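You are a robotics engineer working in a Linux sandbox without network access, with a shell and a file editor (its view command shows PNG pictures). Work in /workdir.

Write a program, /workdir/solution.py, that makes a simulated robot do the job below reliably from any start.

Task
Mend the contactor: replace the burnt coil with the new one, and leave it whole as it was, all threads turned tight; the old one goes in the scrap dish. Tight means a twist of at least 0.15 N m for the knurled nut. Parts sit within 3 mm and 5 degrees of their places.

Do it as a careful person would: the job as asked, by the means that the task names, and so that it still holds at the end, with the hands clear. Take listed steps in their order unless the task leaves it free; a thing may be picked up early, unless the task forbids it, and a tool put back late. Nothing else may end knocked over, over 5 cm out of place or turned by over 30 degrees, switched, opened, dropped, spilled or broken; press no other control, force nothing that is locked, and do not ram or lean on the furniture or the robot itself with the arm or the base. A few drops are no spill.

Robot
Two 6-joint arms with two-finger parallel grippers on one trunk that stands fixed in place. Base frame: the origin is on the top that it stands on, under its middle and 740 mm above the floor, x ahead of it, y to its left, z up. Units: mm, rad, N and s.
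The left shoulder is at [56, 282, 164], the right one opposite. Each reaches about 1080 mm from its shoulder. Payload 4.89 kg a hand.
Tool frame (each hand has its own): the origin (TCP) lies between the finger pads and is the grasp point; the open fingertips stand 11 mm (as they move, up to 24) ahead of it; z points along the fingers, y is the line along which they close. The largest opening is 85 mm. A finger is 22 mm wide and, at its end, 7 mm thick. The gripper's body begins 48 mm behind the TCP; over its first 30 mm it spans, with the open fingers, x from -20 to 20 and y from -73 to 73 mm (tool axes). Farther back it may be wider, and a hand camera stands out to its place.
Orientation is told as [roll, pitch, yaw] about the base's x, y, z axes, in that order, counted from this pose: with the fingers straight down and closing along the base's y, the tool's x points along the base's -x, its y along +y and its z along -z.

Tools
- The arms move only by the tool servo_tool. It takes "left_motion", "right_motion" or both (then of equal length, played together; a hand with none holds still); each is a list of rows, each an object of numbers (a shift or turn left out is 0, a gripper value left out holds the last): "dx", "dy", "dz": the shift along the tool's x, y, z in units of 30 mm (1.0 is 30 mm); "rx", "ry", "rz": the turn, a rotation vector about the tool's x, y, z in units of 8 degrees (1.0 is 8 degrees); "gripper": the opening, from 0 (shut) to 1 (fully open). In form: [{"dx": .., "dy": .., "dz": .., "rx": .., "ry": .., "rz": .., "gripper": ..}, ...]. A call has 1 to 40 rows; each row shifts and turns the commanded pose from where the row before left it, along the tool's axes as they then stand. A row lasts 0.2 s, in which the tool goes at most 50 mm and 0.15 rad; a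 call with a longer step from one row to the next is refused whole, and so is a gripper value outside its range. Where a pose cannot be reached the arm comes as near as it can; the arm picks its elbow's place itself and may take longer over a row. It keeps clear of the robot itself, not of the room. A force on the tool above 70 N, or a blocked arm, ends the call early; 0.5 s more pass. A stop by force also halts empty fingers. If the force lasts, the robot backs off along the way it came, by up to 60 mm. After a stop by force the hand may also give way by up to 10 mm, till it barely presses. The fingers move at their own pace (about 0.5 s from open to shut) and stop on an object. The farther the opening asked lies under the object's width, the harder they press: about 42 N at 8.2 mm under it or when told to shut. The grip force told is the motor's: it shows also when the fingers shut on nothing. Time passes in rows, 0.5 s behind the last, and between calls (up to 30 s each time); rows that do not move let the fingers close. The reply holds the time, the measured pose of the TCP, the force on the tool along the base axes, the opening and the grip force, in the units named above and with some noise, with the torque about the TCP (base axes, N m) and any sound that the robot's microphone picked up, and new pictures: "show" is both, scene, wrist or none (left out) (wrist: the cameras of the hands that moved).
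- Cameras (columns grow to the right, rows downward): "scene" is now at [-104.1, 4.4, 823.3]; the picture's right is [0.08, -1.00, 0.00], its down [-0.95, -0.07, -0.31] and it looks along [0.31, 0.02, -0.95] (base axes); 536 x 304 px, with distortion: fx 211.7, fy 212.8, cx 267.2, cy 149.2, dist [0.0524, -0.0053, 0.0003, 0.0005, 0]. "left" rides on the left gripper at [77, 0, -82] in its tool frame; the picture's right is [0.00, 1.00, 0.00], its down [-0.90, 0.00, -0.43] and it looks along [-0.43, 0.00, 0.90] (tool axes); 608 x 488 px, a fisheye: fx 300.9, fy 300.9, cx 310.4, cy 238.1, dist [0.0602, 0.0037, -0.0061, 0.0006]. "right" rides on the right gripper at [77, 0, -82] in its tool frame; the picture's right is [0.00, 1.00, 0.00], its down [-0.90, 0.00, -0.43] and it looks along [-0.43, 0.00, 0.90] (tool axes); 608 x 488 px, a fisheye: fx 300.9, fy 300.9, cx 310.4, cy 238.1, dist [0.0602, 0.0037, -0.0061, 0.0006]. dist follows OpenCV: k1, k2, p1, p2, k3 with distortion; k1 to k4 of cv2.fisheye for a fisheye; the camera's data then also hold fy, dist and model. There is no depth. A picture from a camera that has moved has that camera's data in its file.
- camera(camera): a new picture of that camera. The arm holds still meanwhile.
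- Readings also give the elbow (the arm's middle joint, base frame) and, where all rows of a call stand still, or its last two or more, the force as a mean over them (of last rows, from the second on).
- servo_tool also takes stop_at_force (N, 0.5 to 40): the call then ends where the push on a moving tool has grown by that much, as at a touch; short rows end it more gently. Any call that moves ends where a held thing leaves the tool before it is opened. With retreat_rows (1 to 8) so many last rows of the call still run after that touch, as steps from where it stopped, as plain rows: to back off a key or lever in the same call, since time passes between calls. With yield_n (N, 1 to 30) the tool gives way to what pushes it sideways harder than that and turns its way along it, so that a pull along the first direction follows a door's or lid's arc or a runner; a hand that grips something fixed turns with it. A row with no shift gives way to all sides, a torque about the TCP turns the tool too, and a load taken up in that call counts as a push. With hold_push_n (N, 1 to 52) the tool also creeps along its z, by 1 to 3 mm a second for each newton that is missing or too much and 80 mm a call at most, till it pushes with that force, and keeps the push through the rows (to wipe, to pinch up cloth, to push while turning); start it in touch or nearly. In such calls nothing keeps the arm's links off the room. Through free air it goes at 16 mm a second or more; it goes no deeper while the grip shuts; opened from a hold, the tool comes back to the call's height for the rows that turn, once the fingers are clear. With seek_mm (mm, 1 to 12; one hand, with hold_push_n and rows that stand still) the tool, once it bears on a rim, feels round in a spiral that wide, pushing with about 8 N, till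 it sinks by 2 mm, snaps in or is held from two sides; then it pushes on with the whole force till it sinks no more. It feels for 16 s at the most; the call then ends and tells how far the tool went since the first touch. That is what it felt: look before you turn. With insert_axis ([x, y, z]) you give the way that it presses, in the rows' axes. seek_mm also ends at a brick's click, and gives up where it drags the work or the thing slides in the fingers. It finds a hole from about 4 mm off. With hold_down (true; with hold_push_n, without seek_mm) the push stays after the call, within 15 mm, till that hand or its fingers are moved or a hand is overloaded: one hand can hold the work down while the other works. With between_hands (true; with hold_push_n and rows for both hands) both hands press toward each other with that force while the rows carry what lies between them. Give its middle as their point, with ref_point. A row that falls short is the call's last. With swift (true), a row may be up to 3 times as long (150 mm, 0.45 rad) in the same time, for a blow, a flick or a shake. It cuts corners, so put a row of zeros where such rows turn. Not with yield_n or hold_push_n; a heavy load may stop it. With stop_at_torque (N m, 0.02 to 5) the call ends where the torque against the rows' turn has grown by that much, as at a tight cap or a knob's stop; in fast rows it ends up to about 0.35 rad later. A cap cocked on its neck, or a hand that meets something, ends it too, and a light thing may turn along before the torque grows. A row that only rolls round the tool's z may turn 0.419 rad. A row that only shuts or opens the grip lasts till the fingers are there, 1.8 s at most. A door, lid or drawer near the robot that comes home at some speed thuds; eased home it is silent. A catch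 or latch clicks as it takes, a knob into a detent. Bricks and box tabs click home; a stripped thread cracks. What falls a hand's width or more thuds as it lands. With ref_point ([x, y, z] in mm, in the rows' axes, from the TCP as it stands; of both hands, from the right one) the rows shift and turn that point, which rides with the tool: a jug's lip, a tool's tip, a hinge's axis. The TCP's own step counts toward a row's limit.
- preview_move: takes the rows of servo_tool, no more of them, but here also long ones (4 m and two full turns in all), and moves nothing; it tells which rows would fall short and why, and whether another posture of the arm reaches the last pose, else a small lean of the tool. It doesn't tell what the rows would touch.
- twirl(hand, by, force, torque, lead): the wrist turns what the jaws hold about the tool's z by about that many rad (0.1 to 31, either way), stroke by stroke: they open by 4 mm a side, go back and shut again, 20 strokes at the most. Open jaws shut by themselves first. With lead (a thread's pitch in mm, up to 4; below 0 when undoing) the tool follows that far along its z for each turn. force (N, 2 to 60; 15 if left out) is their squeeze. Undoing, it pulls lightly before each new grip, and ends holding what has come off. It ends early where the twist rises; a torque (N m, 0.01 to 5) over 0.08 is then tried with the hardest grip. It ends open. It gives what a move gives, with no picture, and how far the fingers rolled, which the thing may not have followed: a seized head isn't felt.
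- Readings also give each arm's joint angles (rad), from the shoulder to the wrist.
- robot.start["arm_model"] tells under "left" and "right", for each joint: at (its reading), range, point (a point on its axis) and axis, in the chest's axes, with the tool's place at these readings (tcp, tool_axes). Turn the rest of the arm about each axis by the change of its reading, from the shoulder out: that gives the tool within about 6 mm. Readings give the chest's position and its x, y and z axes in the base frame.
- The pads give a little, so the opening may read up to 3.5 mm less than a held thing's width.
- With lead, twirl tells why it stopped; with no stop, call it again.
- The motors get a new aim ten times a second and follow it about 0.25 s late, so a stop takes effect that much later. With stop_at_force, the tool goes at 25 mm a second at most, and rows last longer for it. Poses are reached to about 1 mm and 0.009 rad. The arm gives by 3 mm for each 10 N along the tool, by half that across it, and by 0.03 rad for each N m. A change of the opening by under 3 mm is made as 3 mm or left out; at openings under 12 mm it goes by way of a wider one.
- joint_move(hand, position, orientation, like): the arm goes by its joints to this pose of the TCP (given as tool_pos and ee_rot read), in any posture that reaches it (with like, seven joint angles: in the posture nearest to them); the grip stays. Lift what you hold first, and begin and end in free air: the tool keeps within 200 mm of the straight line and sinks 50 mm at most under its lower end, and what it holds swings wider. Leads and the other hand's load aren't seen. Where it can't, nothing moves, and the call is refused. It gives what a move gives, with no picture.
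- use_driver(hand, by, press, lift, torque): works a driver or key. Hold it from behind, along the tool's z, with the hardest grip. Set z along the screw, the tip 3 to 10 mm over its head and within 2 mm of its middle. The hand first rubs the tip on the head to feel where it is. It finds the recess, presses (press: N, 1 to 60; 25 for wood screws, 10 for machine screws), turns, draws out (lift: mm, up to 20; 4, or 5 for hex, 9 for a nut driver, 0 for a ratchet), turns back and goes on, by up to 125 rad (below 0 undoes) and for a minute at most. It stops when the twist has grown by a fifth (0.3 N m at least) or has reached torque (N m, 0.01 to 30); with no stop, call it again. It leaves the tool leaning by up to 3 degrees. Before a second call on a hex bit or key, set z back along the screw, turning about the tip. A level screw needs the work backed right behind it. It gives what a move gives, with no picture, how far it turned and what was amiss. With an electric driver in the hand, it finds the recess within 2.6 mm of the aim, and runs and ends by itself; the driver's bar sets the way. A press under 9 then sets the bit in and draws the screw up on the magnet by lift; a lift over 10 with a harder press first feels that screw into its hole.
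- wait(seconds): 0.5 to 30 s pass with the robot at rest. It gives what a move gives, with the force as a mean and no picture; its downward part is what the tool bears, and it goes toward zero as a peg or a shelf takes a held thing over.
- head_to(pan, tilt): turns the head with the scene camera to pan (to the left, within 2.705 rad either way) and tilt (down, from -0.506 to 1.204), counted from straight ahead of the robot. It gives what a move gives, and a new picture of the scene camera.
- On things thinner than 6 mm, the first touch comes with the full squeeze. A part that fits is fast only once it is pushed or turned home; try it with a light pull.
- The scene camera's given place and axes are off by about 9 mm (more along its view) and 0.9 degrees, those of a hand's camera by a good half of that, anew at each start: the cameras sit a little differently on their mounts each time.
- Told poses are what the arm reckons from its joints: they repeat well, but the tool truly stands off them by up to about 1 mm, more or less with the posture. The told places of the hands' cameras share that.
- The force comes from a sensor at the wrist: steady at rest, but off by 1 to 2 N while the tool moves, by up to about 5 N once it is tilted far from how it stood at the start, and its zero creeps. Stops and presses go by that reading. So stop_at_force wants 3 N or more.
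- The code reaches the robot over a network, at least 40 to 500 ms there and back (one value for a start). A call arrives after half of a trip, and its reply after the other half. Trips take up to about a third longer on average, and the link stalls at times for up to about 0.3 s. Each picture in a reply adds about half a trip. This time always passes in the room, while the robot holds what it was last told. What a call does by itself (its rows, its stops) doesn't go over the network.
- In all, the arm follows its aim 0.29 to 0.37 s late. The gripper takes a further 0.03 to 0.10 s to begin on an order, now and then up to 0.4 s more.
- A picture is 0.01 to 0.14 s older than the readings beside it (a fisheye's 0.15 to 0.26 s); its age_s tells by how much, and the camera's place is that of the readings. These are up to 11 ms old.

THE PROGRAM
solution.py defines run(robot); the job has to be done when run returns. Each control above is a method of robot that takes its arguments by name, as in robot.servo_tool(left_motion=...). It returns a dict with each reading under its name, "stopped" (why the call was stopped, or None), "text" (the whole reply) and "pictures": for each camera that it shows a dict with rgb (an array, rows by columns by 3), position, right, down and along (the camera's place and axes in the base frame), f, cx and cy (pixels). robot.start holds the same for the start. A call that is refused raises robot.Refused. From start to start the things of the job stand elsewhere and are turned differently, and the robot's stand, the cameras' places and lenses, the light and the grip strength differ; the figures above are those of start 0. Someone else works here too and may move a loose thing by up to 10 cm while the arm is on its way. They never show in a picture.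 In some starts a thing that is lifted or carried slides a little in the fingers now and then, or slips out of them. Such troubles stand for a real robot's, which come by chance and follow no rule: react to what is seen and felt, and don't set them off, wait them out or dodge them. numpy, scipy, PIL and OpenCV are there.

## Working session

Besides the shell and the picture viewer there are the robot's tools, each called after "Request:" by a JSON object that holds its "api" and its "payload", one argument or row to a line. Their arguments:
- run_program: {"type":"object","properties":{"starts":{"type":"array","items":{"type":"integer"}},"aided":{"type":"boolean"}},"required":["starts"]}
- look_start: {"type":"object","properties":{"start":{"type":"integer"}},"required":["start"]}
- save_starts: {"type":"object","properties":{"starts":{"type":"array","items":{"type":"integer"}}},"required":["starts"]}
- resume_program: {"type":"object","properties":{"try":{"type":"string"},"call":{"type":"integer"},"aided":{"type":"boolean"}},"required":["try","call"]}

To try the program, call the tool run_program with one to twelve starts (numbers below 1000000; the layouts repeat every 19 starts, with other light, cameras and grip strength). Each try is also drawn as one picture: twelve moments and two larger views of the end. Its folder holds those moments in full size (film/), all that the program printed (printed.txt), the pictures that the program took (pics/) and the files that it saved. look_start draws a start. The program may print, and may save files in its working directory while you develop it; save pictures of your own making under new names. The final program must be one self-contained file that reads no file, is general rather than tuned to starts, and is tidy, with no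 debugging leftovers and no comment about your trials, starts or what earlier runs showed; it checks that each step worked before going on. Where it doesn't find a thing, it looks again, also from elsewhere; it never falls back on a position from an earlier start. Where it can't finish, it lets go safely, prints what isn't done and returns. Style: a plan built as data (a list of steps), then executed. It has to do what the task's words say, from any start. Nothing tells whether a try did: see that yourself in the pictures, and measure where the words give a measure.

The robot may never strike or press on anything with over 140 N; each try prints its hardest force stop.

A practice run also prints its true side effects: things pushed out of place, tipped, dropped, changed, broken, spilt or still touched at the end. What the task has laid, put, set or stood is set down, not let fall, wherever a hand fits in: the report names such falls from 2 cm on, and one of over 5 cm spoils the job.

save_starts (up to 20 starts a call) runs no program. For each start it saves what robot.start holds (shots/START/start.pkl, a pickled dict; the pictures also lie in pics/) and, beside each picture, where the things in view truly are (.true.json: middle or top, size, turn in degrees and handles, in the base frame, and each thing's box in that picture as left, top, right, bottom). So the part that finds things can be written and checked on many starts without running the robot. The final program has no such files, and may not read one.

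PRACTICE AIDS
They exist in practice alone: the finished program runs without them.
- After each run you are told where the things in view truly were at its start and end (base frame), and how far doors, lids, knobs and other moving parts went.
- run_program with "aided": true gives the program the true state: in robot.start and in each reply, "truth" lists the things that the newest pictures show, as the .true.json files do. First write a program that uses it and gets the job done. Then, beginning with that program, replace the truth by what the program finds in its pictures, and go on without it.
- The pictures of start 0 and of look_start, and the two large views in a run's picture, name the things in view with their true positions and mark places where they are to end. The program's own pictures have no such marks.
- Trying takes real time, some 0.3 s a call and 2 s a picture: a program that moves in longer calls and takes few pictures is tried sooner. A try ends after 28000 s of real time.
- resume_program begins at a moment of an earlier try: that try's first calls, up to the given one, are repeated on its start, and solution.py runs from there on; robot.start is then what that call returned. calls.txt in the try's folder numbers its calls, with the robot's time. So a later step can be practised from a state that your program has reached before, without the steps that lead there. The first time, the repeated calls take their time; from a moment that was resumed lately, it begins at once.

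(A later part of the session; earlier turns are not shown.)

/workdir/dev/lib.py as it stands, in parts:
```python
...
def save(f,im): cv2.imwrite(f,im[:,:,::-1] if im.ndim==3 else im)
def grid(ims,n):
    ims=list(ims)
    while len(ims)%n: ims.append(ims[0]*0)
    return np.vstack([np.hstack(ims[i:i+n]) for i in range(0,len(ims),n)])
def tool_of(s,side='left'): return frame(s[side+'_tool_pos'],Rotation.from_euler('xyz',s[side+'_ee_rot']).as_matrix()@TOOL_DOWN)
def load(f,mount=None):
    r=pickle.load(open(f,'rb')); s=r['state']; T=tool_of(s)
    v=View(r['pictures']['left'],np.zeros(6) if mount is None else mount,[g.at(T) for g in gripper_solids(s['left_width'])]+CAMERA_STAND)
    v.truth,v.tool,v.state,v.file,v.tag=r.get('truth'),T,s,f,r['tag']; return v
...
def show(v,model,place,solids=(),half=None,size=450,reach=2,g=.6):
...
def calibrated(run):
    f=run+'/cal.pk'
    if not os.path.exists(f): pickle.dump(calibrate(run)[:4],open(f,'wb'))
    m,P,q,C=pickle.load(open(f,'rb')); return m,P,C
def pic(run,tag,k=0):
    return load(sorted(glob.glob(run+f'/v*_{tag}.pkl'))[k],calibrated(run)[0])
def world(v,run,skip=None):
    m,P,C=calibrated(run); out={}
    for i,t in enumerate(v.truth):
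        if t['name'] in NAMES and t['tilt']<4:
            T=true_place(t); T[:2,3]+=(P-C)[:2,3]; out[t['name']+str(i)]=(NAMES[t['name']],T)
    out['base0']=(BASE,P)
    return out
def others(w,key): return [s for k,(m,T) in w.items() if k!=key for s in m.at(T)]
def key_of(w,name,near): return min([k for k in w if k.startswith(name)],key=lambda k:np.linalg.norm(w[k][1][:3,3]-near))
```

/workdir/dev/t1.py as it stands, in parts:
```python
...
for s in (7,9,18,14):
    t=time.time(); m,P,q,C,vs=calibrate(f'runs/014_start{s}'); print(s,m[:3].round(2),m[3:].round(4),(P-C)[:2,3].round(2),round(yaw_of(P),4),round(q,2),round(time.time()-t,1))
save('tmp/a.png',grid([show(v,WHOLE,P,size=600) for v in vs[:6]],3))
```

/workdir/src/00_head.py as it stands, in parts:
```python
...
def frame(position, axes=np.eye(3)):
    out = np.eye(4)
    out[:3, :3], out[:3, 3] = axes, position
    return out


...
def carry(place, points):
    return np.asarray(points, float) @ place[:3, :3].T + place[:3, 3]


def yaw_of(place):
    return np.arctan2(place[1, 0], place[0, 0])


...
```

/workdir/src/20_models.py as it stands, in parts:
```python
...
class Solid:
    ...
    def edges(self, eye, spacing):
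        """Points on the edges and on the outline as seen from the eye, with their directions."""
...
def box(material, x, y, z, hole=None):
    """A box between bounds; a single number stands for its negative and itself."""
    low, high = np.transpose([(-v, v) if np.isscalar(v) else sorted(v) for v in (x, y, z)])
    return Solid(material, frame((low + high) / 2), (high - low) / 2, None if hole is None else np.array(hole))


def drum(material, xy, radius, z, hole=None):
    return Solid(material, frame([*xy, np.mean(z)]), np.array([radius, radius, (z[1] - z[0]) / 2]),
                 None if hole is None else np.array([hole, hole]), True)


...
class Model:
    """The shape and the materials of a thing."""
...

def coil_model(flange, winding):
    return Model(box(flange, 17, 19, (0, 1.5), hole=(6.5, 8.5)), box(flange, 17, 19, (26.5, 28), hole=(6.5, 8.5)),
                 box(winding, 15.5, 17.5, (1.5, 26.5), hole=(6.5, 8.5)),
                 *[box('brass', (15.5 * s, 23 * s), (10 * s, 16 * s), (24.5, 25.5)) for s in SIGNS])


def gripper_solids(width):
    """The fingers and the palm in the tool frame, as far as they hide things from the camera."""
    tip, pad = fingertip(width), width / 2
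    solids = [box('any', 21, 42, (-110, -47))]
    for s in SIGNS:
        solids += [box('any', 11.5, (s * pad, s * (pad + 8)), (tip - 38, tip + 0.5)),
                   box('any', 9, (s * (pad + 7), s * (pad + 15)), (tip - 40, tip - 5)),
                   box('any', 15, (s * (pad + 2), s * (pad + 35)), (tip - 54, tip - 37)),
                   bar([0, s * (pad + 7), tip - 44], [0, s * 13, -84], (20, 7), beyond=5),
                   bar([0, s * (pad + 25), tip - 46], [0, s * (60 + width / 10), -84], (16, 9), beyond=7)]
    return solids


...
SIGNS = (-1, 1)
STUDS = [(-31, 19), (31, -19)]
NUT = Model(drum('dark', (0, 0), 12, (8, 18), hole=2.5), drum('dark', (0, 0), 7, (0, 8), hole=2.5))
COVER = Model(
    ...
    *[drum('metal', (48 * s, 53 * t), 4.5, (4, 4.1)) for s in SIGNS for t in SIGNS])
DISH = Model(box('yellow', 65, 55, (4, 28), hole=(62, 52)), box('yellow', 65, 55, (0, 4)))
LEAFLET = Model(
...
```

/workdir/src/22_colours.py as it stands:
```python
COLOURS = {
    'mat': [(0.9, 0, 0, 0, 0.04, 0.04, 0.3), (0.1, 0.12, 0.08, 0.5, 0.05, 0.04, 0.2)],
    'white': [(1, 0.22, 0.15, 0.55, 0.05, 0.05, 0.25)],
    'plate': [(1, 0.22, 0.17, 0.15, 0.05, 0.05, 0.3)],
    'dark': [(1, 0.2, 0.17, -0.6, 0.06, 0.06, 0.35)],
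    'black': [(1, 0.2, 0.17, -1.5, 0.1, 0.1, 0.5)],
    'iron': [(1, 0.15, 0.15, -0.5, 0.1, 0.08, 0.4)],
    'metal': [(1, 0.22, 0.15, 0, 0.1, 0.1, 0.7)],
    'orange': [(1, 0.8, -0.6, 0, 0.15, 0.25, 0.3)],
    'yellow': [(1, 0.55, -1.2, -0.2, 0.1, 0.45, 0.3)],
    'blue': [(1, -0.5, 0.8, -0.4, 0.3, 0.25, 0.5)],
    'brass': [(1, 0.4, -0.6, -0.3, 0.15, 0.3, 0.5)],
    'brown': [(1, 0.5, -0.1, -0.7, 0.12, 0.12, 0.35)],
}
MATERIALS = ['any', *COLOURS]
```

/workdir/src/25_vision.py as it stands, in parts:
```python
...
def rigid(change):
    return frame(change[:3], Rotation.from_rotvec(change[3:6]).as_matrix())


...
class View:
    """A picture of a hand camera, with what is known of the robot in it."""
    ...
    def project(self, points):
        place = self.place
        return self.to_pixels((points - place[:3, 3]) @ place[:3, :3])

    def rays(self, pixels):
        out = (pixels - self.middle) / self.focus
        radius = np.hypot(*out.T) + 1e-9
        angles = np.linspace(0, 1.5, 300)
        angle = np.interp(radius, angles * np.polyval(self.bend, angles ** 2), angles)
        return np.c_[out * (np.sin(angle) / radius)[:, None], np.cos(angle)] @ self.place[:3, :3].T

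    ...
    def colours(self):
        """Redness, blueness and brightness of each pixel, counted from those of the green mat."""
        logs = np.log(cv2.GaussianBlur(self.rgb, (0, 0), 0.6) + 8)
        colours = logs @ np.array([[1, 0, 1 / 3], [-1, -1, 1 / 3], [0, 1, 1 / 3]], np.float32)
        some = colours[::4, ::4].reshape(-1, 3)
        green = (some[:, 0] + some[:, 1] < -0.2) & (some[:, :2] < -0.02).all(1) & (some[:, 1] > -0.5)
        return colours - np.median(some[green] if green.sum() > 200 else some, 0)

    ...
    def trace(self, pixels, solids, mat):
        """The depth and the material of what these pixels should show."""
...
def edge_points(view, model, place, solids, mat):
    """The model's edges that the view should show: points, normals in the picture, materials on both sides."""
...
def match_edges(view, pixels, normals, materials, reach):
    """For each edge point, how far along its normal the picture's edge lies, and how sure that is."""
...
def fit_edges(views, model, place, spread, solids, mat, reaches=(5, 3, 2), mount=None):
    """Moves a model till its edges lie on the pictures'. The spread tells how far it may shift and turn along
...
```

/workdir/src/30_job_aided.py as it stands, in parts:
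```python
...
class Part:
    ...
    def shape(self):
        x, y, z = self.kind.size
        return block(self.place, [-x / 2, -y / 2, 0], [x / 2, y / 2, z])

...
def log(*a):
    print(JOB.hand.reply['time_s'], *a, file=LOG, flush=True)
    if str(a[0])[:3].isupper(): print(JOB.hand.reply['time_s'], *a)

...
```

View /workdir/tmp/a.png

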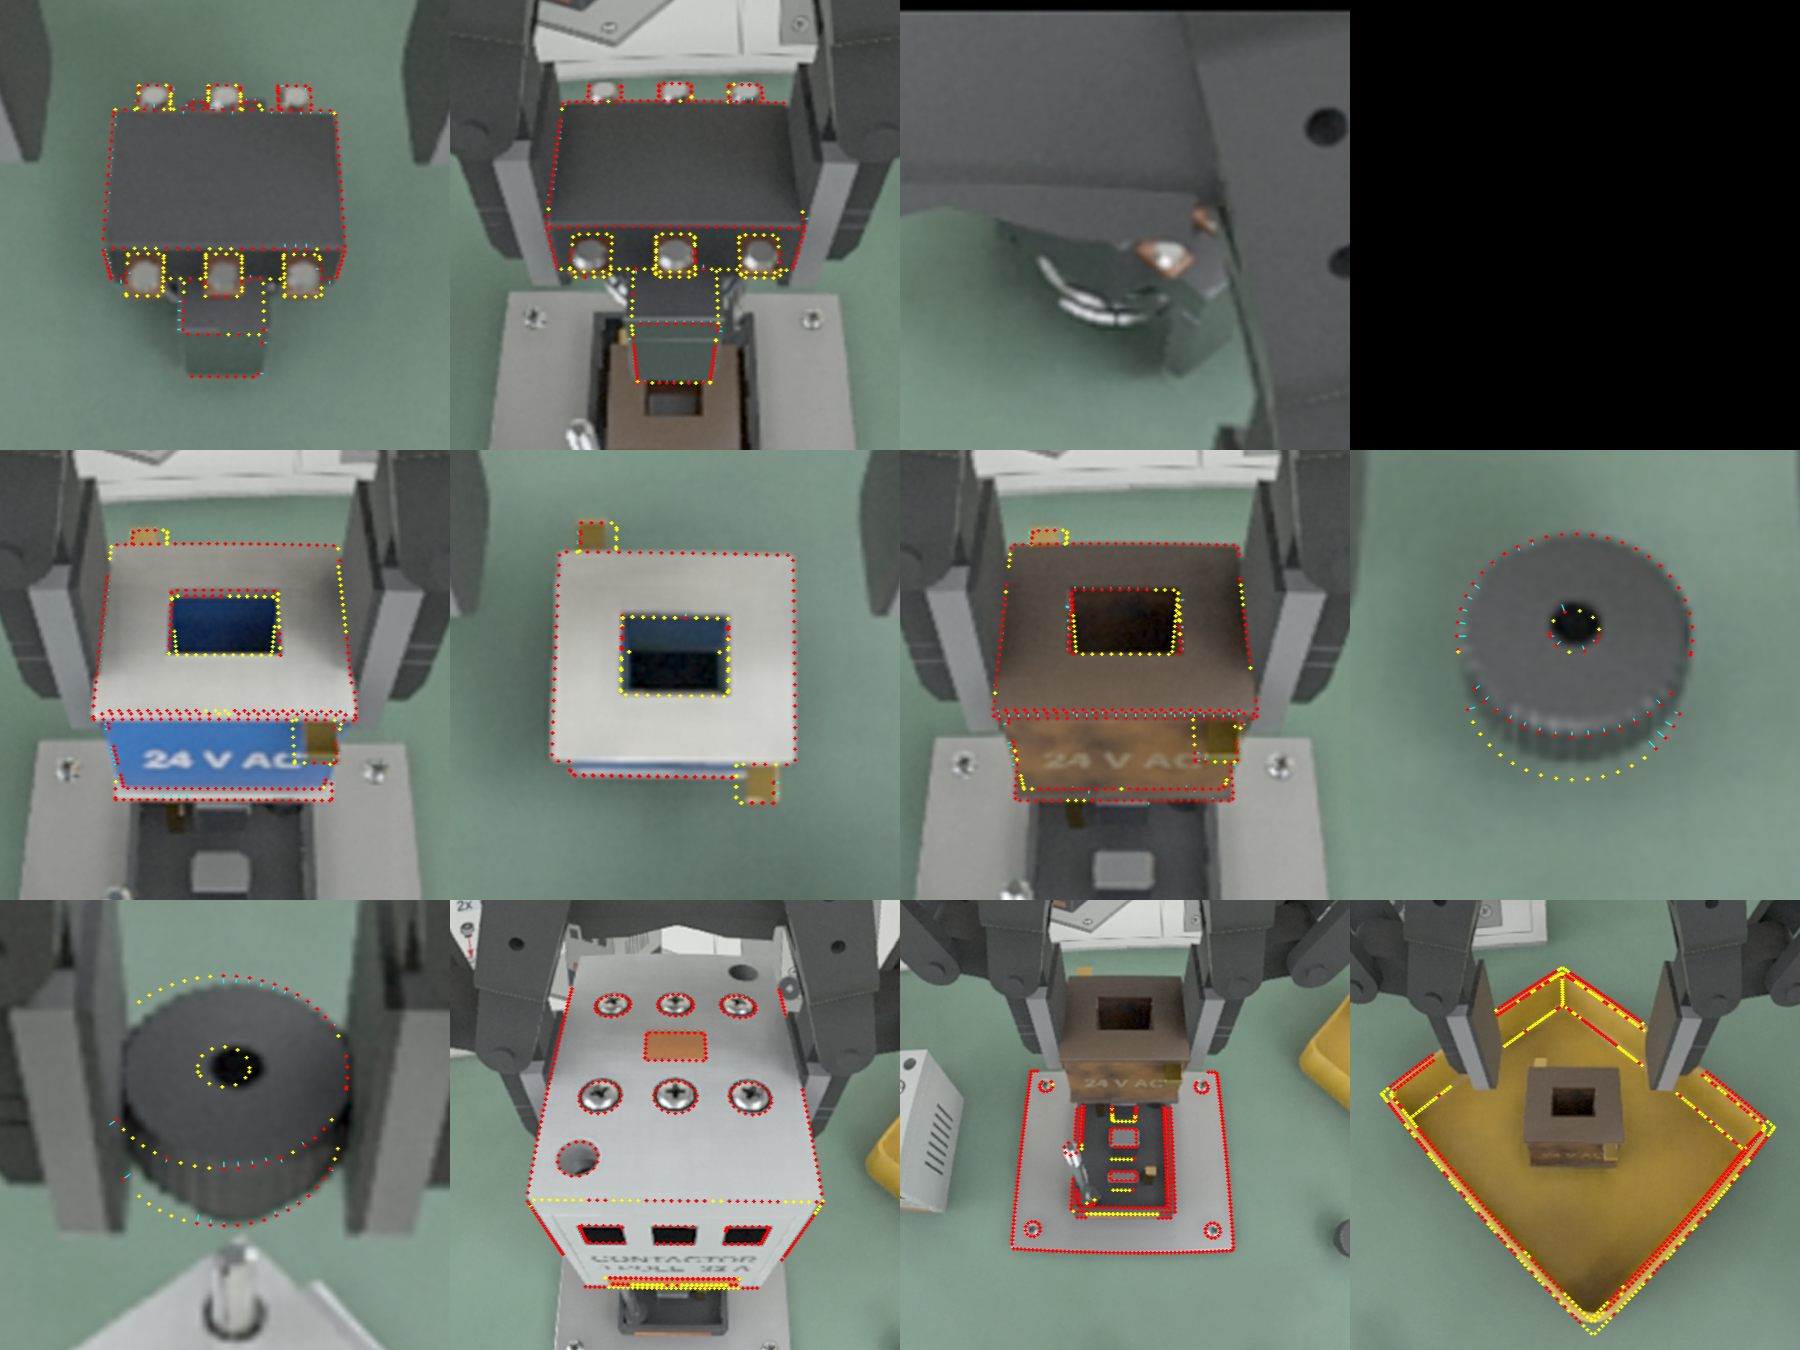

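```bash
cd /workdir; cat > dev/colours.py <<'E'
exec(open('/workdir/dev/lib.py').read())
from multiprocessing import Pool
def collect(run):
    rng=np.random.default_rng(0); out={}
    fs=sorted(glob.glob(run+'/v*.pkl')); m,P,C=calibrated(run)
    for f in fs[::2]+fs[1:2]:
        v=load(f,m)
        if any(t['tilt']>3 for t in v.truth): continue
        w=world(v,run); names=[t['name'] for t in v.truth]; n=int(f.split('/v')[-1][:3])
        solids=others(w,None)
        px=np.stack(np.meshgrid(np.arange(0,608,2),np.arange(0,488,2)),-1)
        d,M=v.trace(px.reshape(-1,2).astype(float),solids,None); X=v.eye+d[:,None]*v.rays(px.reshape(-1,2).astype(float)); M=M.reshape(px.shape[:2]); X=X.reshape(*px.shape[:2],3)
        col=v.colours[::2,::2]
        for i,name in enumerate(MATERIALS):
            mask=(M==i)
            if name=='any': continue
            if name=='mat': mask&=(np.abs(X[...,1])<260)&(X[...,0]>60)&(X[...,0]<P[0,3]+100); mask=cv2.erode(mask.astype(np.uint8),np.ones((7,7)))>0
            elif name not in('brass','metal','black','copper'): mask=cv2.erode(mask.astype(np.uint8),np.ones((3,3)))>0
            elif name!='metal': mask=cv2.erode(mask.astype(np.uint8),np.ones((2,2)))>0
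            if name in('dark','iron') and not any(x in names for x in('contactor cover',)) and 0: continue
            c=col[mask]
            if len(c): out.setdefault(name,[]).append(c[rng.permutation(len(c))[:150]])
    return {k:np.vstack(v) for k,v in out.items()}
def em(X,k,floor):
    rng=np.random.default_rng(1); best=None
    for rep in range(3):
        mu=X[rng.choice(len(X),k)]; sd=np.tile(X.std(0),(k,1)); w=np.ones(k)/k
        for it in range(60):
            d=(((X[:,None]-mu)/sd)**2).sum(-1); p=w*0.03/sd.prod(1)*(1+d/6)**-4.5; tot=p.sum(1)+.01; r=p/tot[:,None]; u=r*9/(6+d)
            mu=(u[...,None]*X[:,None]).sum(0)/u.sum(0)[:,None]; sd=np.sqrt((u[...,None]*(X[:,None]-mu)**2).sum(0)/r.sum(0)[:,None]+floor**2); w=r.sum(0)/r.sum()
        L=np.log(tot).mean()
        if best is None or L>best[0]: best=L,w,mu,sd,r.sum()/len(X)
    return best
if __name__=='__main__':
    runs=sorted(glob.glob('runs/01[34]_start*'))
    with Pool(2) as p: R=p.map(collect,runs)
    pickle.dump(R,open('tmp/col.pk','wb'))
    lines=[]
    for name in MATERIALS[1:]:
        X=np.vstack([r[name][np.random.permutation(len(r[name]))[:1500]] for r in R if name in r]); k={'mat':3,'blue':3,'yellow':2,'brass':2,'orange':2,'brown':2,'white':2,'iron':2,'dark':2}.get(name,1)
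        L,w,mu,sd,inl=em(X,k,np.array([.012,.012,.08])*(1 if name!='mat' else .5)); print(name,len(X),round(L,2),round(inl,2))
        comps=[f"({w[i]:.2f}, "+', '.join(f'{x:.2f}' for x in mu[i])+', '+', '.join(f'{x:.3f}' if x<.1 else f'{x:.2f}' for x in sd[i])+')' for i in np.argsort(-w)]
        lines.append(f"    '{name}': ["+(',\n'+' '*(9+len(name))).join(comps)+'],')
    txt="COLOURS = {\n"+'\n'.join(lines)+"\n}\nMATERIALS = ['any', *COLOURS]\n"; print(txt); open('tmp/22_colours.py','w').write(txt)
E
sed -i "s/drum('dark', (0, 0), 12, (8, 18), hole=2.5), drum('dark', (0, 0), 7, (0, 8), hole=2.5)/drum('dark', (0, 0), 11.8, (10, 18), hole=2.5), drum('dark', (0, 0), 7, (0, 10), hole=2.5)/; s/(10 \* s, 16 \* s)/(11 * s, 16 * s)/" src/20_models.py
export OMP_NUM_THREADS=1 OPENBLAS_NUM_THREADS=1; time python dev/colours.py
```

```text
multiprocessing.pool.RemoteTraceback: 
"""
Traceback (most recent call last):
  File "/workdir/dev/colours.py", line 8, in collect
    if any(t['tilt']>3 for t in v.truth): continue
       ~~~^^^^^^^^^^^^^^^^^^^^^^^^^^^^^^
  File "/workdir/dev/colours.py", line 8, in <genexpr>
    if any(t['tilt']>3 for t in v.truth): continue
           ~^^^^^^^^
KeyError: 'tilt'
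"""

The above exception was the direct cause of the following exception:

Traceback (most recent call last):
  File "/workdir/dev/colours.py", line 36, in <module>
    with Pool(2) as p: R=p.map(collect,runs)
                         ~~~~~^^^^^^^^^^^^^^
KeyError: 'tilt'

real	0m9.021s
user	0m16.205s
sys	0m0.755s
```

```bash
cd /workdir; sed -i "s/t\['tilt'\]>3/t.get('tilt',0)>3/" dev/colours.py; export OMP_NUM_THREADS=1 OPENBLAS_NUM_THREADS=1; time python dev/colours.py
```

```text
mat 26250 4.59 0.99
white 26250 3.95 0.99
plate 26250 3.53 0.98
dark 25912 2.87 0.98
black 12613 0.89 0.98
iron 18679 1.67 0.97
metal 25943 2.21 0.95
orange 19364 1.26 0.97
yellow 25538 0.62 0.95
blue 21377 -0.27 0.93
brass 7797 -0.27 0.91
brown 18695 0.9 0.96
COLOURS = {
    'mat': [(0.78, -0.00, -0.00, -0.02, 0.016, 0.017, 0.12),
            (0.16, 0.01, 0.01, 0.08, 0.017, 0.018, 0.10),
            (0.06, 0.02, -0.04, -0.33, 0.023, 0.026, 0.18)],
    'white': [(0.86, 0.22, 0.14, 0.54, 0.022, 0.024, 0.17),
              (0.14, 0.21, 0.11, 0.12, 0.029, 0.037, 0.19)],
    'plate': [(1.00, 0.24, 0.14, 0.13, 0.025, 0.030, 0.20)],
    'dark': [(0.86, 0.22, 0.17, -0.66, 0.024, 0.028, 0.27),
             (0.14, 0.21, 0.12, -1.15, 0.060, 0.045, 0.30)],
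    'black': [(1.00, 0.21, 0.13, -1.49, 0.042, 0.047, 0.88)],
    'iron': [(0.75, 0.20, 0.19, -0.83, 0.035, 0.038, 0.42),
             (0.25, 0.06, 0.07, -0.65, 0.051, 0.040, 0.16)],
    'metal': [(1.00, 0.23, 0.13, 0.04, 0.029, 0.032, 0.40)],
    'orange': [(0.53, 0.77, -0.43, -0.21, 0.061, 0.098, 0.26),
               (0.47, 0.84, -0.68, -0.04, 0.025, 0.098, 0.14)],
    'yellow': [(0.82, 0.55, -1.01, -0.29, 0.039, 0.17, 0.24),
               (0.18, 0.49, -0.64, 0.14, 0.035, 0.17, 0.23)],
    'blue': [(0.44, -0.49, 0.77, -0.57, 0.065, 0.046, 0.26),
             (0.40, -0.27, 0.68, -0.90, 0.11, 0.11, 0.43),
             (0.16, -0.02, 0.44, -0.64, 0.10, 0.10, 0.51)],
    'brass': [(0.68, 0.50, -0.65, -0.70, 0.038, 0.12, 0.44),
              (0.32, 0.37, -0.29, -0.22, 0.080, 0.19, 0.35)],
    'brown': [(0.59, 0.44, -0.03, -0.64, 0.042, 0.044, 0.28),
              (0.41, 0.61, -0.23, -1.03, 0.052, 0.092, 0.33)],
}
MATERIALS = ['any', *COLOURS]

real	0m50.787s
user	1m20.465s
sys	0m2.506s
```

```bash
cd /workdir; cat > src/22_colours.py <<'E'

# Each material's colours as (share, redness, blueness, brightness, and the spreads of these three).
COLOURS = {
    'mat': [(0.85, 0, 0, 0, 0.022, 0.022, 0.17), (0.1, 0.02, -0.03, -0.35, 0.035, 0.04, 0.25),
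            (0.05, 0.08, 0.06, 0.35, 0.04, 0.03, 0.2)],
    'white': [(0.8, 0.22, 0.14, 0.54, 0.035, 0.035, 0.2), (0.2, 0.2, 0.11, 0.1, 0.045, 0.05, 0.28)],
    'plate': [(1, 0.23, 0.14, 0.13, 0.035, 0.04, 0.26)],
    'dark': [(0.8, 0.22, 0.17, -0.66, 0.035, 0.04, 0.3), (0.2, 0.18, 0.12, -1.1, 0.07, 0.06, 0.4)],
    'black': [(1, 0.21, 0.13, -1.5, 0.07, 0.07, 0.7)],
    'iron': [(0.75, 0.2, 0.18, -0.7, 0.045, 0.05, 0.42), (0.25, 0.08, 0.07, -0.65, 0.05, 0.04, 0.2)],
    'metal': [(1, 0.23, 0.13, 0, 0.06, 0.06, 0.6)],
    'orange': [(0.5, 0.72, -0.4, -0.2, 0.12, 0.14, 0.3), (0.5, 0.84, -0.68, -0.04, 0.06, 0.14, 0.2)],
    'yellow': [(0.8, 0.55, -1, -0.29, 0.06, 0.22, 0.3), (0.2, 0.49, -0.62, 0.14, 0.06, 0.2, 0.28)],
    'blue': [(0.45, -0.49, 0.77, -0.55, 0.1, 0.08, 0.3), (0.35, -0.27, 0.68, -0.9, 0.15, 0.14, 0.5),
             (0.2, -0.02, 0.46, -0.8, 0.1, 0.1, 0.7)],
    'brass': [(0.65, 0.5, -0.65, -0.6, 0.07, 0.16, 0.5), (0.35, 0.37, -0.29, -0.1, 0.1, 0.2, 0.4)],
    'brown': [(0.6, 0.44, -0.03, -0.64, 0.06, 0.06, 0.33), (0.4, 0.6, -0.22, -1, 0.08, 0.11, 0.4)],
}
MATERIALS = ['any', *COLOURS]
E
cat > dev/bundle.py <<'E'
exec(open('/workdir/dev/lib.py').read())
from scipy.spatial import cKDTree
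np.set_printoptions(suppress=True,linewidth=200)
def bundle(make,D,groups,rounds=(4,3,2,2),fixed=()):
    """groups: list of dict(views,place,spread,solids,mount or None)"""
    keys=[k for k in D if k not in fixed]; th=np.array([D[k] for k in keys],float); th0=th.copy()
    mk=lambda t:make(**{**D,**dict(zip(keys,t))})
    for reach in rounds:
        model=mk(th); mods=[mk(th+.01*e) for e in np.eye(len(th))]; H=np.eye(len(th))/4; g=(th-th0)/4; Q=[]
        for G in groups:
            G['now'],q=fit_edges(G['views'],model,G.get('now',G['place']),G['spread'],G['solids'],None,(reach+1,reach),G.get('mount')); Q.append(q)
            A=[];B=[];R=[];W=[]; T=G['now']; sp=np.r_[G['spread'],MOUNT_SPREAD*(G.get('mount') is not None)]; fr=np.flatnonzero(sp)
            for v in G['views']:
                P,N,Mt=edge_points(v,model,T,G['solids'],None)
                if len(P)<6: continue
                px=v.project(carry(T,P)); off,sure=match_edges(v,px,N,Mt,reach)
                eye=carry(np.linalg.inv(T),v.eye); spc=np.clip(np.linalg.norm(eye)/100,1.2,6)
                E=[s.edges(eye,spc)[0] for s in model.solids]; own=np.concatenate([np.full(len(e),i) for i,e in enumerate(E)])[cKDTree(np.vstack(E)).query(P)[1]]
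                J=np.zeros((len(P),len(th)))
                for i in np.unique(own):
                    s=model.solids[i]; L=carry(np.linalg.inv(s.place),P[own==i]); rr=(np.hypot(*L[:,:2].T)/s.half[0]) if s.round else np.abs(L[:,:2]/s.half[:2]).max(1); hole=rr<.9999
                    hs=lambda s:np.where(hole[:,None],np.r_[s.hole if s.hole is not None else (1,1),s.half[2]],s.half)
                    for j,m2 in enumerate(mods):
                        s2=m2.solids[i]; J[own==i,j]=((v.project(carry(T@s2.place,L/hs(s)*hs(s2)))-px[own==i])*N[own==i]).sum(1)*100
                Jp=[]
                for j in fr:
                    d=np.zeros(12); d[j]=.01*sp[j]; keep=v.mount.copy(); v.mount+=d[6:]
                    Jp.append(((v.project(carry(T@frame(model.middle)@rigid(d)@frame(-model.middle),P))-px)*N).sum(1)*100); v.mount[:]=keep
                A.append(J);B.append(np.transpose(Jp));R.append(-off);W.append(sure*np.where(Mt[0]==Mt[1],.3,1)/(1+(off/(reach/2))**2)**2)
            if not A: continue
            A,B,R,W=np.vstack(A),np.vstack(B),np.concatenate(R),np.concatenate(W)
            K=np.linalg.inv(B.T*W@B+np.eye(len(fr))); AB=A.T*W@B
            H+=A.T*W@A-AB@K@AB.T; g+=A.T*W@R-AB@K@(B.T*W@R)
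        th=th-np.linalg.solve(H,g); sd=np.sqrt(np.diag(np.linalg.inv(H)))
        print(reach,round(np.mean(Q),3),' '.join(f'{k}={t:.2f}({s:.2f})' for k,t,s in zip(keys,th,sd)),flush=True)
    return mk(th)
RUNS=[f'runs/014_start{s}' for s in (0,7,8,9,11,13,14,18)]
def part_groups(name,tags,runs=RUNS):
    out=[]
    for run in runs:
        for tag in tags:
            for f in sorted(glob.glob(run+f'/v*_{tag}.pkl')):
                v=load(f,calibrated(run)[0]); w=world(v,run)
                if not any(k.startswith(name) for k in w): continue
                key=key_of(w,name,v.tool[:3,3]); T=w[key][1]
                if name=='base': out.append(dict(views=[v],place=T,spread=[.3,.3,0,0,0,.002],solids=others(w,key))); continue
                out.append(dict(views=[v],place=T,spread=[2,2,.5*(T[2,3]>5),0,0,.03],solids=others(w,key)))
    return out
def right_groups(name):
    out=[]
    for f in sorted(glob.glob(f'runs/015_start14/s_{name}_*.pkl')):
        r=pickle.load(open(f,'rb')); s=r['state']; L,R=tool_of(s),tool_of(s,'right')
        v=View(r['pictures']['right'],np.zeros(6),[g.at(L) for g in gripper_solids(s['left_width'])]+[g.at(R) for g in gripper_solids(85)]); v.colours
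        out.append(dict(views=[v],place=L@r['hold'],spread=[5,5,5,.03,.03,.03],solids=[]))
    return out
E
cat > dev/b1.py <<'E'
exec(open('/workdir/dev/bundle.py').read())
def whole(px,py,pz,ox,oy,sx,sy,sr,wy,ww,w0,w1,s0,s1,sw,nr,nh,ntop,cx,cy,ux,uy,ur,uz,stx,sty,b0,b1,cz):
    S=[(-stx,sty),(stx,-sty)]
    cover=[box('white',cx,cy,(0,59.5),hole=(37.5,25.5)),box('white',cx,cy,(59.5,cz)),box('orange',ox,oy,(cz,cz+.1)),box('orange',(-cx-.1,-cx),sw,(s0,s1)),
    *[drum('metal',(sx*s,y),sr,(cz,cz+.1)) for s in SIGNS for y in(-sy,0,sy)],*[box('black',(cx*s,(cx+.1)*s),(y-ww,y+ww),(w0,w1)) for s in SIGNS for y in(-wy,0,wy)]]
    return Model(box('plate',px,py,(0,pz)),box('dark',cx,cy,(pz,24)),box('orange',(-cx-.1,-cx),sw,(b0,b1)),*[drum('metal',(ux*s,uy*t),ur,(uz,uz+.1)) for s in SIGNS for t in SIGNS],
    *[s.at(frame([0,0,24])) for s in cover],*[drum('dark',xy,nr,(86+nh,86+ntop),hole=2.5) for xy in S],*[drum('dark',xy,7,(86,86+nh)) for xy in S])
D=dict(px=60,py=65,pz=4,ox=4.7,oy=6.9,sx=15.5,sy=16,sr=4.5,wy=15.6,ww=4.6,w0=40,w1=50,s0=4,s1=11,sw=20,nr=11.8,nh=10,ntop=18,cx=40,cy=28,ux=48,uy=53,ur=4.5,uz=4,stx=31,sty=19,b0=10,b1=18,cz=62)
G=[]
for run in RUNS:
    m,P,C=calibrated(run); G.append(dict(views=[load(f,m) for f in sorted(glob.glob(run+'/v*_cal*.pkl'))],place=P,spread=[5,5,0,0,0,.03],solids=[],mount=m))
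bundle(whole,D,G,fixed=['cz'])
for g,run in zip(G,RUNS): print((g['mount']-calibrated(run)[0]).round(3),round(yaw_of(g['now']),4))
E
cat > dev/b2.py <<'E'
exec(open('/workdir/dev/bundle.py').read())
def coil(fl,wi): return lambda fx,fy,ft,hx,hy,wx,wy,t0,t1,tx,z0,z1,top:Model(box(fl,fx,fy,(0,ft),hole=(hx,hy)),box(fl,fx,fy,(top-ft,top),hole=(hx,hy)),box(wi,wx,wy,(ft,top-ft),hole=(hx,hy)),*[box('brass',(wx*s,tx*s),(t0*s,t1*s),(z0,z1)) for s in SIGNS])
D=dict(fx=17,fy=19,ft=1.5,hx=6.5,hy=8.5,wx=15.5,wy=17.5,t0=11,t1=16,tx=23,z0=24.5,z1=25.5,top=28)
bundle(coil('white','blue'),D,part_groups('new coil',['find_new_coil','over_new_coil','cal2','cal3','cal4','gripped_new_coil']),fixed=['top'])
D=dict(r=11.8,h=10,f=7,hole=2.5,top=18)
bundle(lambda r,h,f,hole,top:Model(drum('dark',(0,0),r,(h,top),hole=hole),drum('dark',(0,0),f,(0,h),hole=hole)),D,part_groups('knurled',['parked_*_nut','carried_*_nut','find_*_nut','entry_new_coil']),fixed=['top'])
D=dict(bx=14,by=20,b0=24,yx=24.5,yy=7,y0=18,y1=24,lx=19.5,c1=21,cy=13,cw=3,c0=32.5,cz=34,top=36)
def arm(bx,by,b0,yx,yy,y0,y1,lx,c1,cy,cw,c0,cz,top): return Model(box('dark',bx,by,(b0,top)),box('iron',yx,yy,(y0,y1)),box('iron',5.5,yy,(0,y0)),*[box('iron',(lx*s,yx*s),yy,(0,y0)) for s in SIGNS],*[box('metal',(bx*s,c1*s),(y-cw,y+cw),(c0,cz)) for s in SIGNS for y in(-cy,0,cy)])
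bundle(arm,D,part_groups('armature',['parked_armature','carried_armature','over_armature','entry_new_coil','lifted_new_coil','over_new_coil']),fixed=['top'])
E
export OMP_NUM_THREADS=1 OPENBLAS_NUM_THREADS=1; (python dev/b1.py > tmp/b1.txt 2>&1 &) ; time python dev/b2.py; sleep 5; cat tmp/b1.txt
```

```text
4 0.342 fx=16.93(0.02) fy=18.98(0.02) ft=1.80(0.03) hx=6.55(0.03) hy=8.67(0.02) wx=15.67(0.04) wy=17.91(0.05) t0=11.43(0.05) t1=16.46(0.06) tx=23.11(0.08) z0=24.54(0.13) z1=25.78(0.14)
3 0.36 fx=16.91(0.02) fy=18.97(0.02) ft=1.86(0.03) hx=6.56(0.03) hy=8.70(0.02) wx=15.71(0.04) wy=18.06(0.05) t0=11.52(0.05) t1=16.50(0.05) tx=23.08(0.08) z0=24.55(0.12) z1=25.85(0.12)
2 0.361 fx=16.90(0.02) fy=18.98(0.02) ft=1.89(0.04) hx=6.56(0.03) hy=8.71(0.02) wx=15.72(0.04) wy=18.15(0.05) t0=11.53(0.05) t1=16.51(0.06) tx=23.08(0.08) z0=24.54(0.12) z1=25.87(0.13)
2 0.361 fx=16.90(0.02) fy=18.98(0.02) ft=1.90(0.04) hx=6.56(0.03) hy=8.71(0.02) wx=15.73(0.04) wy=18.22(0.05) t0=11.54(0.05) t1=16.51(0.06) tx=23.08(0.08) z0=24.53(0.12) z1=25.87(0.12)
4 0.398 r=11.69(0.02) h=10.56(0.09) f=6.37(0.07) hole=2.50(0.06)
3 0.446 r=11.69(0.02) h=10.65(0.09) f=6.29(0.06) hole=2.48(0.06)
2 0.449 r=11.70(0.02) h=10.71(0.09) f=6.26(0.07) hole=2.45(0.07)
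2 0.45 r=11.70(0.02) h=10.74(0.09) f=6.26(0.07) hole=2.43(0.07)
4 0.209 bx=13.88(0.03) by=19.89(0.02) b0=23.86(0.15) yx=24.15(0.05) yy=7.53(0.03) y0=18.00(0.31) y1=24.59(0.13) lx=19.91(0.32) c1=20.49(0.10) cy=12.92(0.04) cw=2.94(0.03) c0=32.20(0.19) cz=34.48(0.09)
3 0.244 bx=13.85(0.03) by=19.85(0.02) b0=23.32(0.23) yx=24.01(0.05) yy=7.69(0.02) y0=17.94(0.29) y1=24.96(0.12) lx=20.00(0.31) c1=20.21(0.09) cy=12.88(0.04) cw=2.92(0.03) c0=32.10(0.21) cz=34.77(0.08)
2 0.26 bx=13.85(0.03) by=19.83(0.03) b0=23.03(0.26) yx=23.95(0.05) yy=7.73(0.02) y0=17.97(0.38) y1=25.32(0.13) lx=20.02(0.33) c1=20.08(0.09) cy=12.85(0.04) cw=2.93(0.03) c0=32.07(0.23) cz=34.92(0.09)
2 0.264 bx=13.86(0.03) by=19.82(0.03) b0=22.71(0.24) yx=23.91(0.05) yy=7.75(0.02) y0=17.99(0.31) y1=25.47(0.11) lx=20.07(0.33) c1=19.93(0.08) cy=12.83(0.04) cw=2.93(0.03) c0=32.07(0.24) cz=35.10(0.08)
4 0.656 px=59.79(0.03) py=65.03(0.03) pz=3.38(0.08) ox=4.95(0.03) oy=6.96(0.03) sx=15.50(0.02) sy=15.99(0.02) sr=4.75(0.01) wy=16.12(1.42) ww=5.12(1.42) w0=37.56(0.15) w1=48.24(0.13) s0=4.02(1.99) s1=8.66(0.29) sw=19.74(0.57) nr=11.73(0.02) nh=9.67(0.07) ntop=17.27(0.04) cx=40.00(0.02) cy=28.01(0.02) ux=48.02(0.04) uy=53.04(0.04) ur=4.36(0.02) uz=3.89(0.12) stx=31.05(0.02) sty=19.01(0.02) b0=10.00(1.99) b1=18.33(1.65)
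3 0.727 px=59.76(0.03) py=65.03(0.03) pz=3.32(0.08) ox=4.97(0.03) oy=6.96(0.03) sx=15.51(0.02) sy=16.01(0.02) sr=4.79(0.01) wy=16.16(1.42) ww=5.15(1.42) w0=37.27(0.13) w1=48.01(0.12) s0=4.00(1.99) s1=8.61(0.98) sw=19.79(0.50) nr=11.75(0.02) nh=9.69(0.07) ntop=17.07(0.04) cx=40.00(0.02) cy=28.01(0.02) ux=48.00(0.04) uy=53.07(0.04) ur=4.32(0.02) uz=3.96(0.13) stx=31.07(0.02) sty=19.01(0.02) b0=7.11(1.44) b1=18.21(1.77)
2 0.734 px=59.76(0.03) py=65.03(0.03) pz=3.32(0.08) ox=4.97(0.03) oy=6.97(0.04) sx=15.51(0.02) sy=16.01(0.02) sr=4.80(0.01) wy=16.15(1.42) ww=5.15(1.42) w0=37.23(0.13) w1=47.98(0.12) s0=4.00(2.00) s1=8.69(1.03) sw=20.00(2.00) nr=11.77(0.02) nh=9.75(0.07) ntop=17.01(0.04) cx=40.00(0.02) cy=28.01(0.02) ux=47.98(0.05) uy=53.09(0.05) ur=4.33(0.03) uz=4.12(0.14) stx=31.07(0.02) sty=19.01(0.02) b0=10.00(2.00) b1=18.08(1.88)
2 0.73 px=59.76(0.03) py=65.03(0.03) pz=3.32(0.08) ox=4.97(0.03) oy=6.97(0.04) sx=15.51(0.02) sy=16.01(0.02) sr=4.80(0.01) wy=16.15(1.42) ww=5.15(1.42) w0=37.22(0.13) w1=47.98(0.12) s0=4.02(1.99) s1=8.54(0.87) sw=19.80(0.60) nr=11.78(0.02) nh=9.77(0.07) ntop=16.99(0.04) cx=40.00(0.02) cy=28.01(0.02) ux=47.98(0.05) uy=53.10(0.05) ur=4.33(0.03) uz=4.31(0.14) stx=31.08(0.02) sty=19.01(0.02) b0=8.49(1.61) b1=18.01(1.85)
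[ 0.095 -0.612  0.159 -0.003 -0.001 -0.   ] 0.0001
[-0.051 -0.64   0.053 -0.003  0.    -0.   ] 0.0008
[ 0.042 -0.377  0.157 -0.002 -0.    -0.   ] 0.0021
[-0.051 -0.751  0.236 -0.003  0.    -0.001] -0.0005
[-0.018 -0.624  0.384 -0.002  0.    -0.001] -0.0037
[-0.124 -0.47   0.071 -0.002  0.001 -0.002] -0.0056
[-0.112 -0.359  0.335 -0.001  0.001 -0.002] -0.0017
[-0.062 -0.62   0.101 -0.003  0.     0.001] 0.0015
real	0m38.092s
user	0m34.482s
sys	0m2.064s
```

```bash
cd /workdir; python - <<'E'
s=open('src/20_models.py').read()
a=s.index("NUT = Model("); b=s.index("DISH = Model(")
s=s[:a]+'''NUT = Model(drum('dark', (0, 0), 11.75, (9.7, 17), hole=2.5), drum('dark', (0, 0), 6.3, (0, 9.7), hole=2.5))
COVER = Model(
    box('white', 40, 28, (0, 59.5), hole=(37.5, 25.5)), box('white', 40, 28, (59.5, 62)),
    box('orange', 5, 7, (62, 62.1)), box('orange', (-40.1, -40), 20, (3, 8.6)),
    *[drum('metal', (15.5 * s, y), 4.8, (62, 62.1)) for s in SIGNS for y in (-16, 0, 16)],
    *[drum('metal', xy, 4, (62, 62.1)) for xy in STUDS],
    *[box('black', (40 * s, 40.1 * s), (y - 5, y + 5), (37.2, 48)) for s in SIGNS for y in (-16, 0, 16)],
    *[box('metal', 19, (28 * s, 28.1 * s), (8, 35)) for s in SIGNS], box('metal', 37.5, 25.5, (59.3, 59.5)))
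ARMATURE = Model(
    box('dark', 13.9, 19.9, (23.5, 36)), box('iron', 24, 7.7, (18, 25.5)), box('iron', 5.5, 7.7, (0, 18)),
    *[box('iron', (19 * s, 24 * s), 7.7, (0, 18)) for s in SIGNS],
    *[box('metal', (13.9 * s, 20 * s), (y - 3, y + 3), (32.5, 34.8)) for s in SIGNS for y in (-13, 0, 13)])
NEW_COIL, BURNT_COIL = coil_model('white', 'blue'), coil_model('brown', 'brown')
BASE = Model(
    box('plate', 59.8, 65, (0, 3.3)), box('dark', 40, 28, (3.3, 24), hole=(37.5, 25.5)),
    box('dark', 37.5, 25.5, (3.3, 10)),
    box('iron', 5.5, 7.7, (10, 32)), *[box('iron', (19 * s, 24 * s), 7.7, (10, 32)) for s in SIGNS],
    box('orange', (-40.1, -40), 20, (10, 18)), *[drum('metal', xy, 2.5, (10, 100)) for xy in STUDS],
    *[drum('metal', (48 * s, 53 * t), 4.3, (3.3, 3.8)) for s in SIGNS for t in SIGNS])
'''+s[b:]
a=s.index("def coil_model"); b=s.index("def gripper_solids")
s=s[:a]+'''def coil_model(flange, winding):
    hole = (6.55, 8.7)
    return Model(box(flange, 16.9, 19, (0, 1.9), hole), box(flange, 16.9, 19, (26.1, 28), hole),
                 box(winding, 15.7, 18.1, (1.9, 26.1), hole),
                 *[box('brass', (15.7 * s, 23 * s), (11.5 * s, 16.5 * s), (24.5, 25.9)) for s in SIGNS])


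'''+s[b:]
open('src/20_models.py','w').write(s)
E
rm runs/*/cal.pk
cat > dev/b3.py <<'E'
exec(open('/workdir/dev/bundle.py').read())
def base(px,py,pz,bx,by,bz,ix,iy,fl,cx,cy,cz,l0,l1,lz,o0,o1,sr,sz):
    return Model(box('plate',px,py,(0,pz)),box('dark',bx,by,(pz,bz),hole=(ix,iy)),box('dark',ix,iy,(pz,fl)),box('iron',cx,cy,(fl,cz)),*[box('iron',(l0*s,l1*s),cy,(fl,lz)) for s in SIGNS],box('orange',(-bx-.1,-bx),20,(o0,o1)),*[drum('metal',xy,sr,(fl,sz)) for xy in STUDS],*[drum('metal',(48*s,53*t),4.3,(3.3,3.8)) for s in SIGNS for t in SIGNS])
D=dict(px=59.8,py=65,pz=3.3,bx=40,by=28,bz=24,ix=37.5,iy=25.5,fl=10,cx=5.5,cy=7.7,cz=32,l0=19,l1=24,lz=32,o0=10,o1=18,sr=2.5,sz=100)
G=part_groups('base',['lifted_burnt_coil','over_new_coil','entry_new_coil','parked_burnt_coil','carried_burnt_coil'])
M=bundle(base,D,G)
ims=[show(g['views'][0],M,g['now'],g['solids'],size=600) for g in G[:5]]
for g in right_groups('armature')[1:]+right_groups('near_nut')[3:]:
    m=ARMATURE if len(ims)<8 else NUT
    P,q=fit_edges(g['views'],m,g['place'],g['spread'],[],np.array([[0,0,1.]]),(14,10,6,4,3,2)); ims.append(show(g['views'][0],m,P,size=600))
save('tmp/a.png',grid(ims,3))
for run in RUNS:
    o=[]
    for tag in ['lifted_burnt_coil','over_new_coil','entry_new_coil','over_armature','entry_armature','seated_armature','find_burnt_coil']:
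        v=pic(run,tag); w=world(v,run); P,q=fit_edges([v],M,w['base0'][1],[2,2,0,0,0,.02],others(w,'base0'),None); o+=list((P-w['base0'][1])[:2,3])
    print(np.round(o,1))
E
export OMP_NUM_THREADS=1 OPENBLAS_NUM_THREADS=1; python dev/b3.py
```

```text
4 0.427 px=59.62(0.03) py=64.76(0.03) pz=3.72(0.06) bx=39.92(0.04) by=27.98(0.02) bz=23.60(0.07) ix=37.35(0.06) iy=25.45(0.04) fl=10.77(0.19) cx=5.44(0.07) cy=7.66(0.04) cz=32.01(0.17) l0=19.59(0.08) l1=24.15(0.07) lz=32.10(0.16) o0=6.75(0.33) o1=15.11(0.30) sr=2.51(0.02) sz=99.95(0.12)
3 0.467 px=59.60(0.03) py=64.75(0.03) pz=3.76(0.06) bx=39.92(0.04) by=27.98(0.02) bz=23.53(0.07) ix=37.29(0.06) iy=25.39(0.04) fl=11.52(0.21) cx=5.45(0.07) cy=7.65(0.04) cz=31.98(0.18) l0=19.78(0.07) l1=24.27(0.07) lz=32.19(0.15) o0=7.06(0.60) o1=14.80(0.22) sr=2.53(0.02) sz=99.91(0.12)
2 0.479 px=59.58(0.03) py=64.75(0.03) pz=3.79(0.06) bx=39.92(0.04) by=27.96(0.02) bz=23.62(0.07) ix=37.30(0.06) iy=25.34(0.05) fl=11.77(0.20) cx=5.44(0.08) cy=7.66(0.04) cz=31.97(0.19) l0=19.86(0.07) l1=24.29(0.08) lz=32.27(0.16) o0=7.21(0.54) o1=14.71(0.23) sr=2.54(0.02) sz=99.92(0.13)
2 0.481 px=59.57(0.03) py=64.75(0.03) pz=3.82(0.06) bx=39.92(0.04) by=27.96(0.02) bz=23.65(0.07) ix=37.30(0.06) iy=25.31(0.05) fl=12.00(0.20) cx=5.42(0.08) cy=7.67(0.04) cz=31.99(0.19) l0=19.91(0.07) l1=24.31(0.08) lz=32.32(0.15) o0=7.26(0.51) o1=14.67(0.23) sr=2.55(0.02) sz=99.92(0.13)
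[-0.2 -0.3 -0.2 -0.3  0.1  0.  -0.5 -0.3  0.  -0.  -0.1 -0.   0.  -0.1]
[ 0.1 -0.2 -0.1 -0.3  0.3 -0.  -0.1 -0.1  0.1  0.1  0.1 -0.1  0.2  0.1]
[-0.4  0.1 -0.1 -0.2 -0.1  0.3 -0.1 -0.1 -0.1  0.   0.2 -0.1 -0.   0.3]
[ 0.1 -0.1  0.1 -0.1  0.1  0.   0.  -0.2  0.3 -0.2 -0.1  0.   0.1  0.1]
[-0.2 -0.2 -0.2 -0.   0.3  0.1  0.  -0.2  0.1  0.2 -0.2 -0.1  0.1 -0.1]
[-0.1 -0.  -0.3  0.1  0.6  0.   0.2  0.   0.2  0.2  0.2 -0.1  0.3  0.1]
[ 0.6 -0.1  0.   0.3  0.3  0.  -0.3 -0.1  0.3  0.1  0.  -0.   0.   0.1]
[ 0.  -0.1  0.2 -0.1  0.4  0.2  0.  -0.  -0.  -0.1  0.3 -0.1  0.2 -0.1]
```

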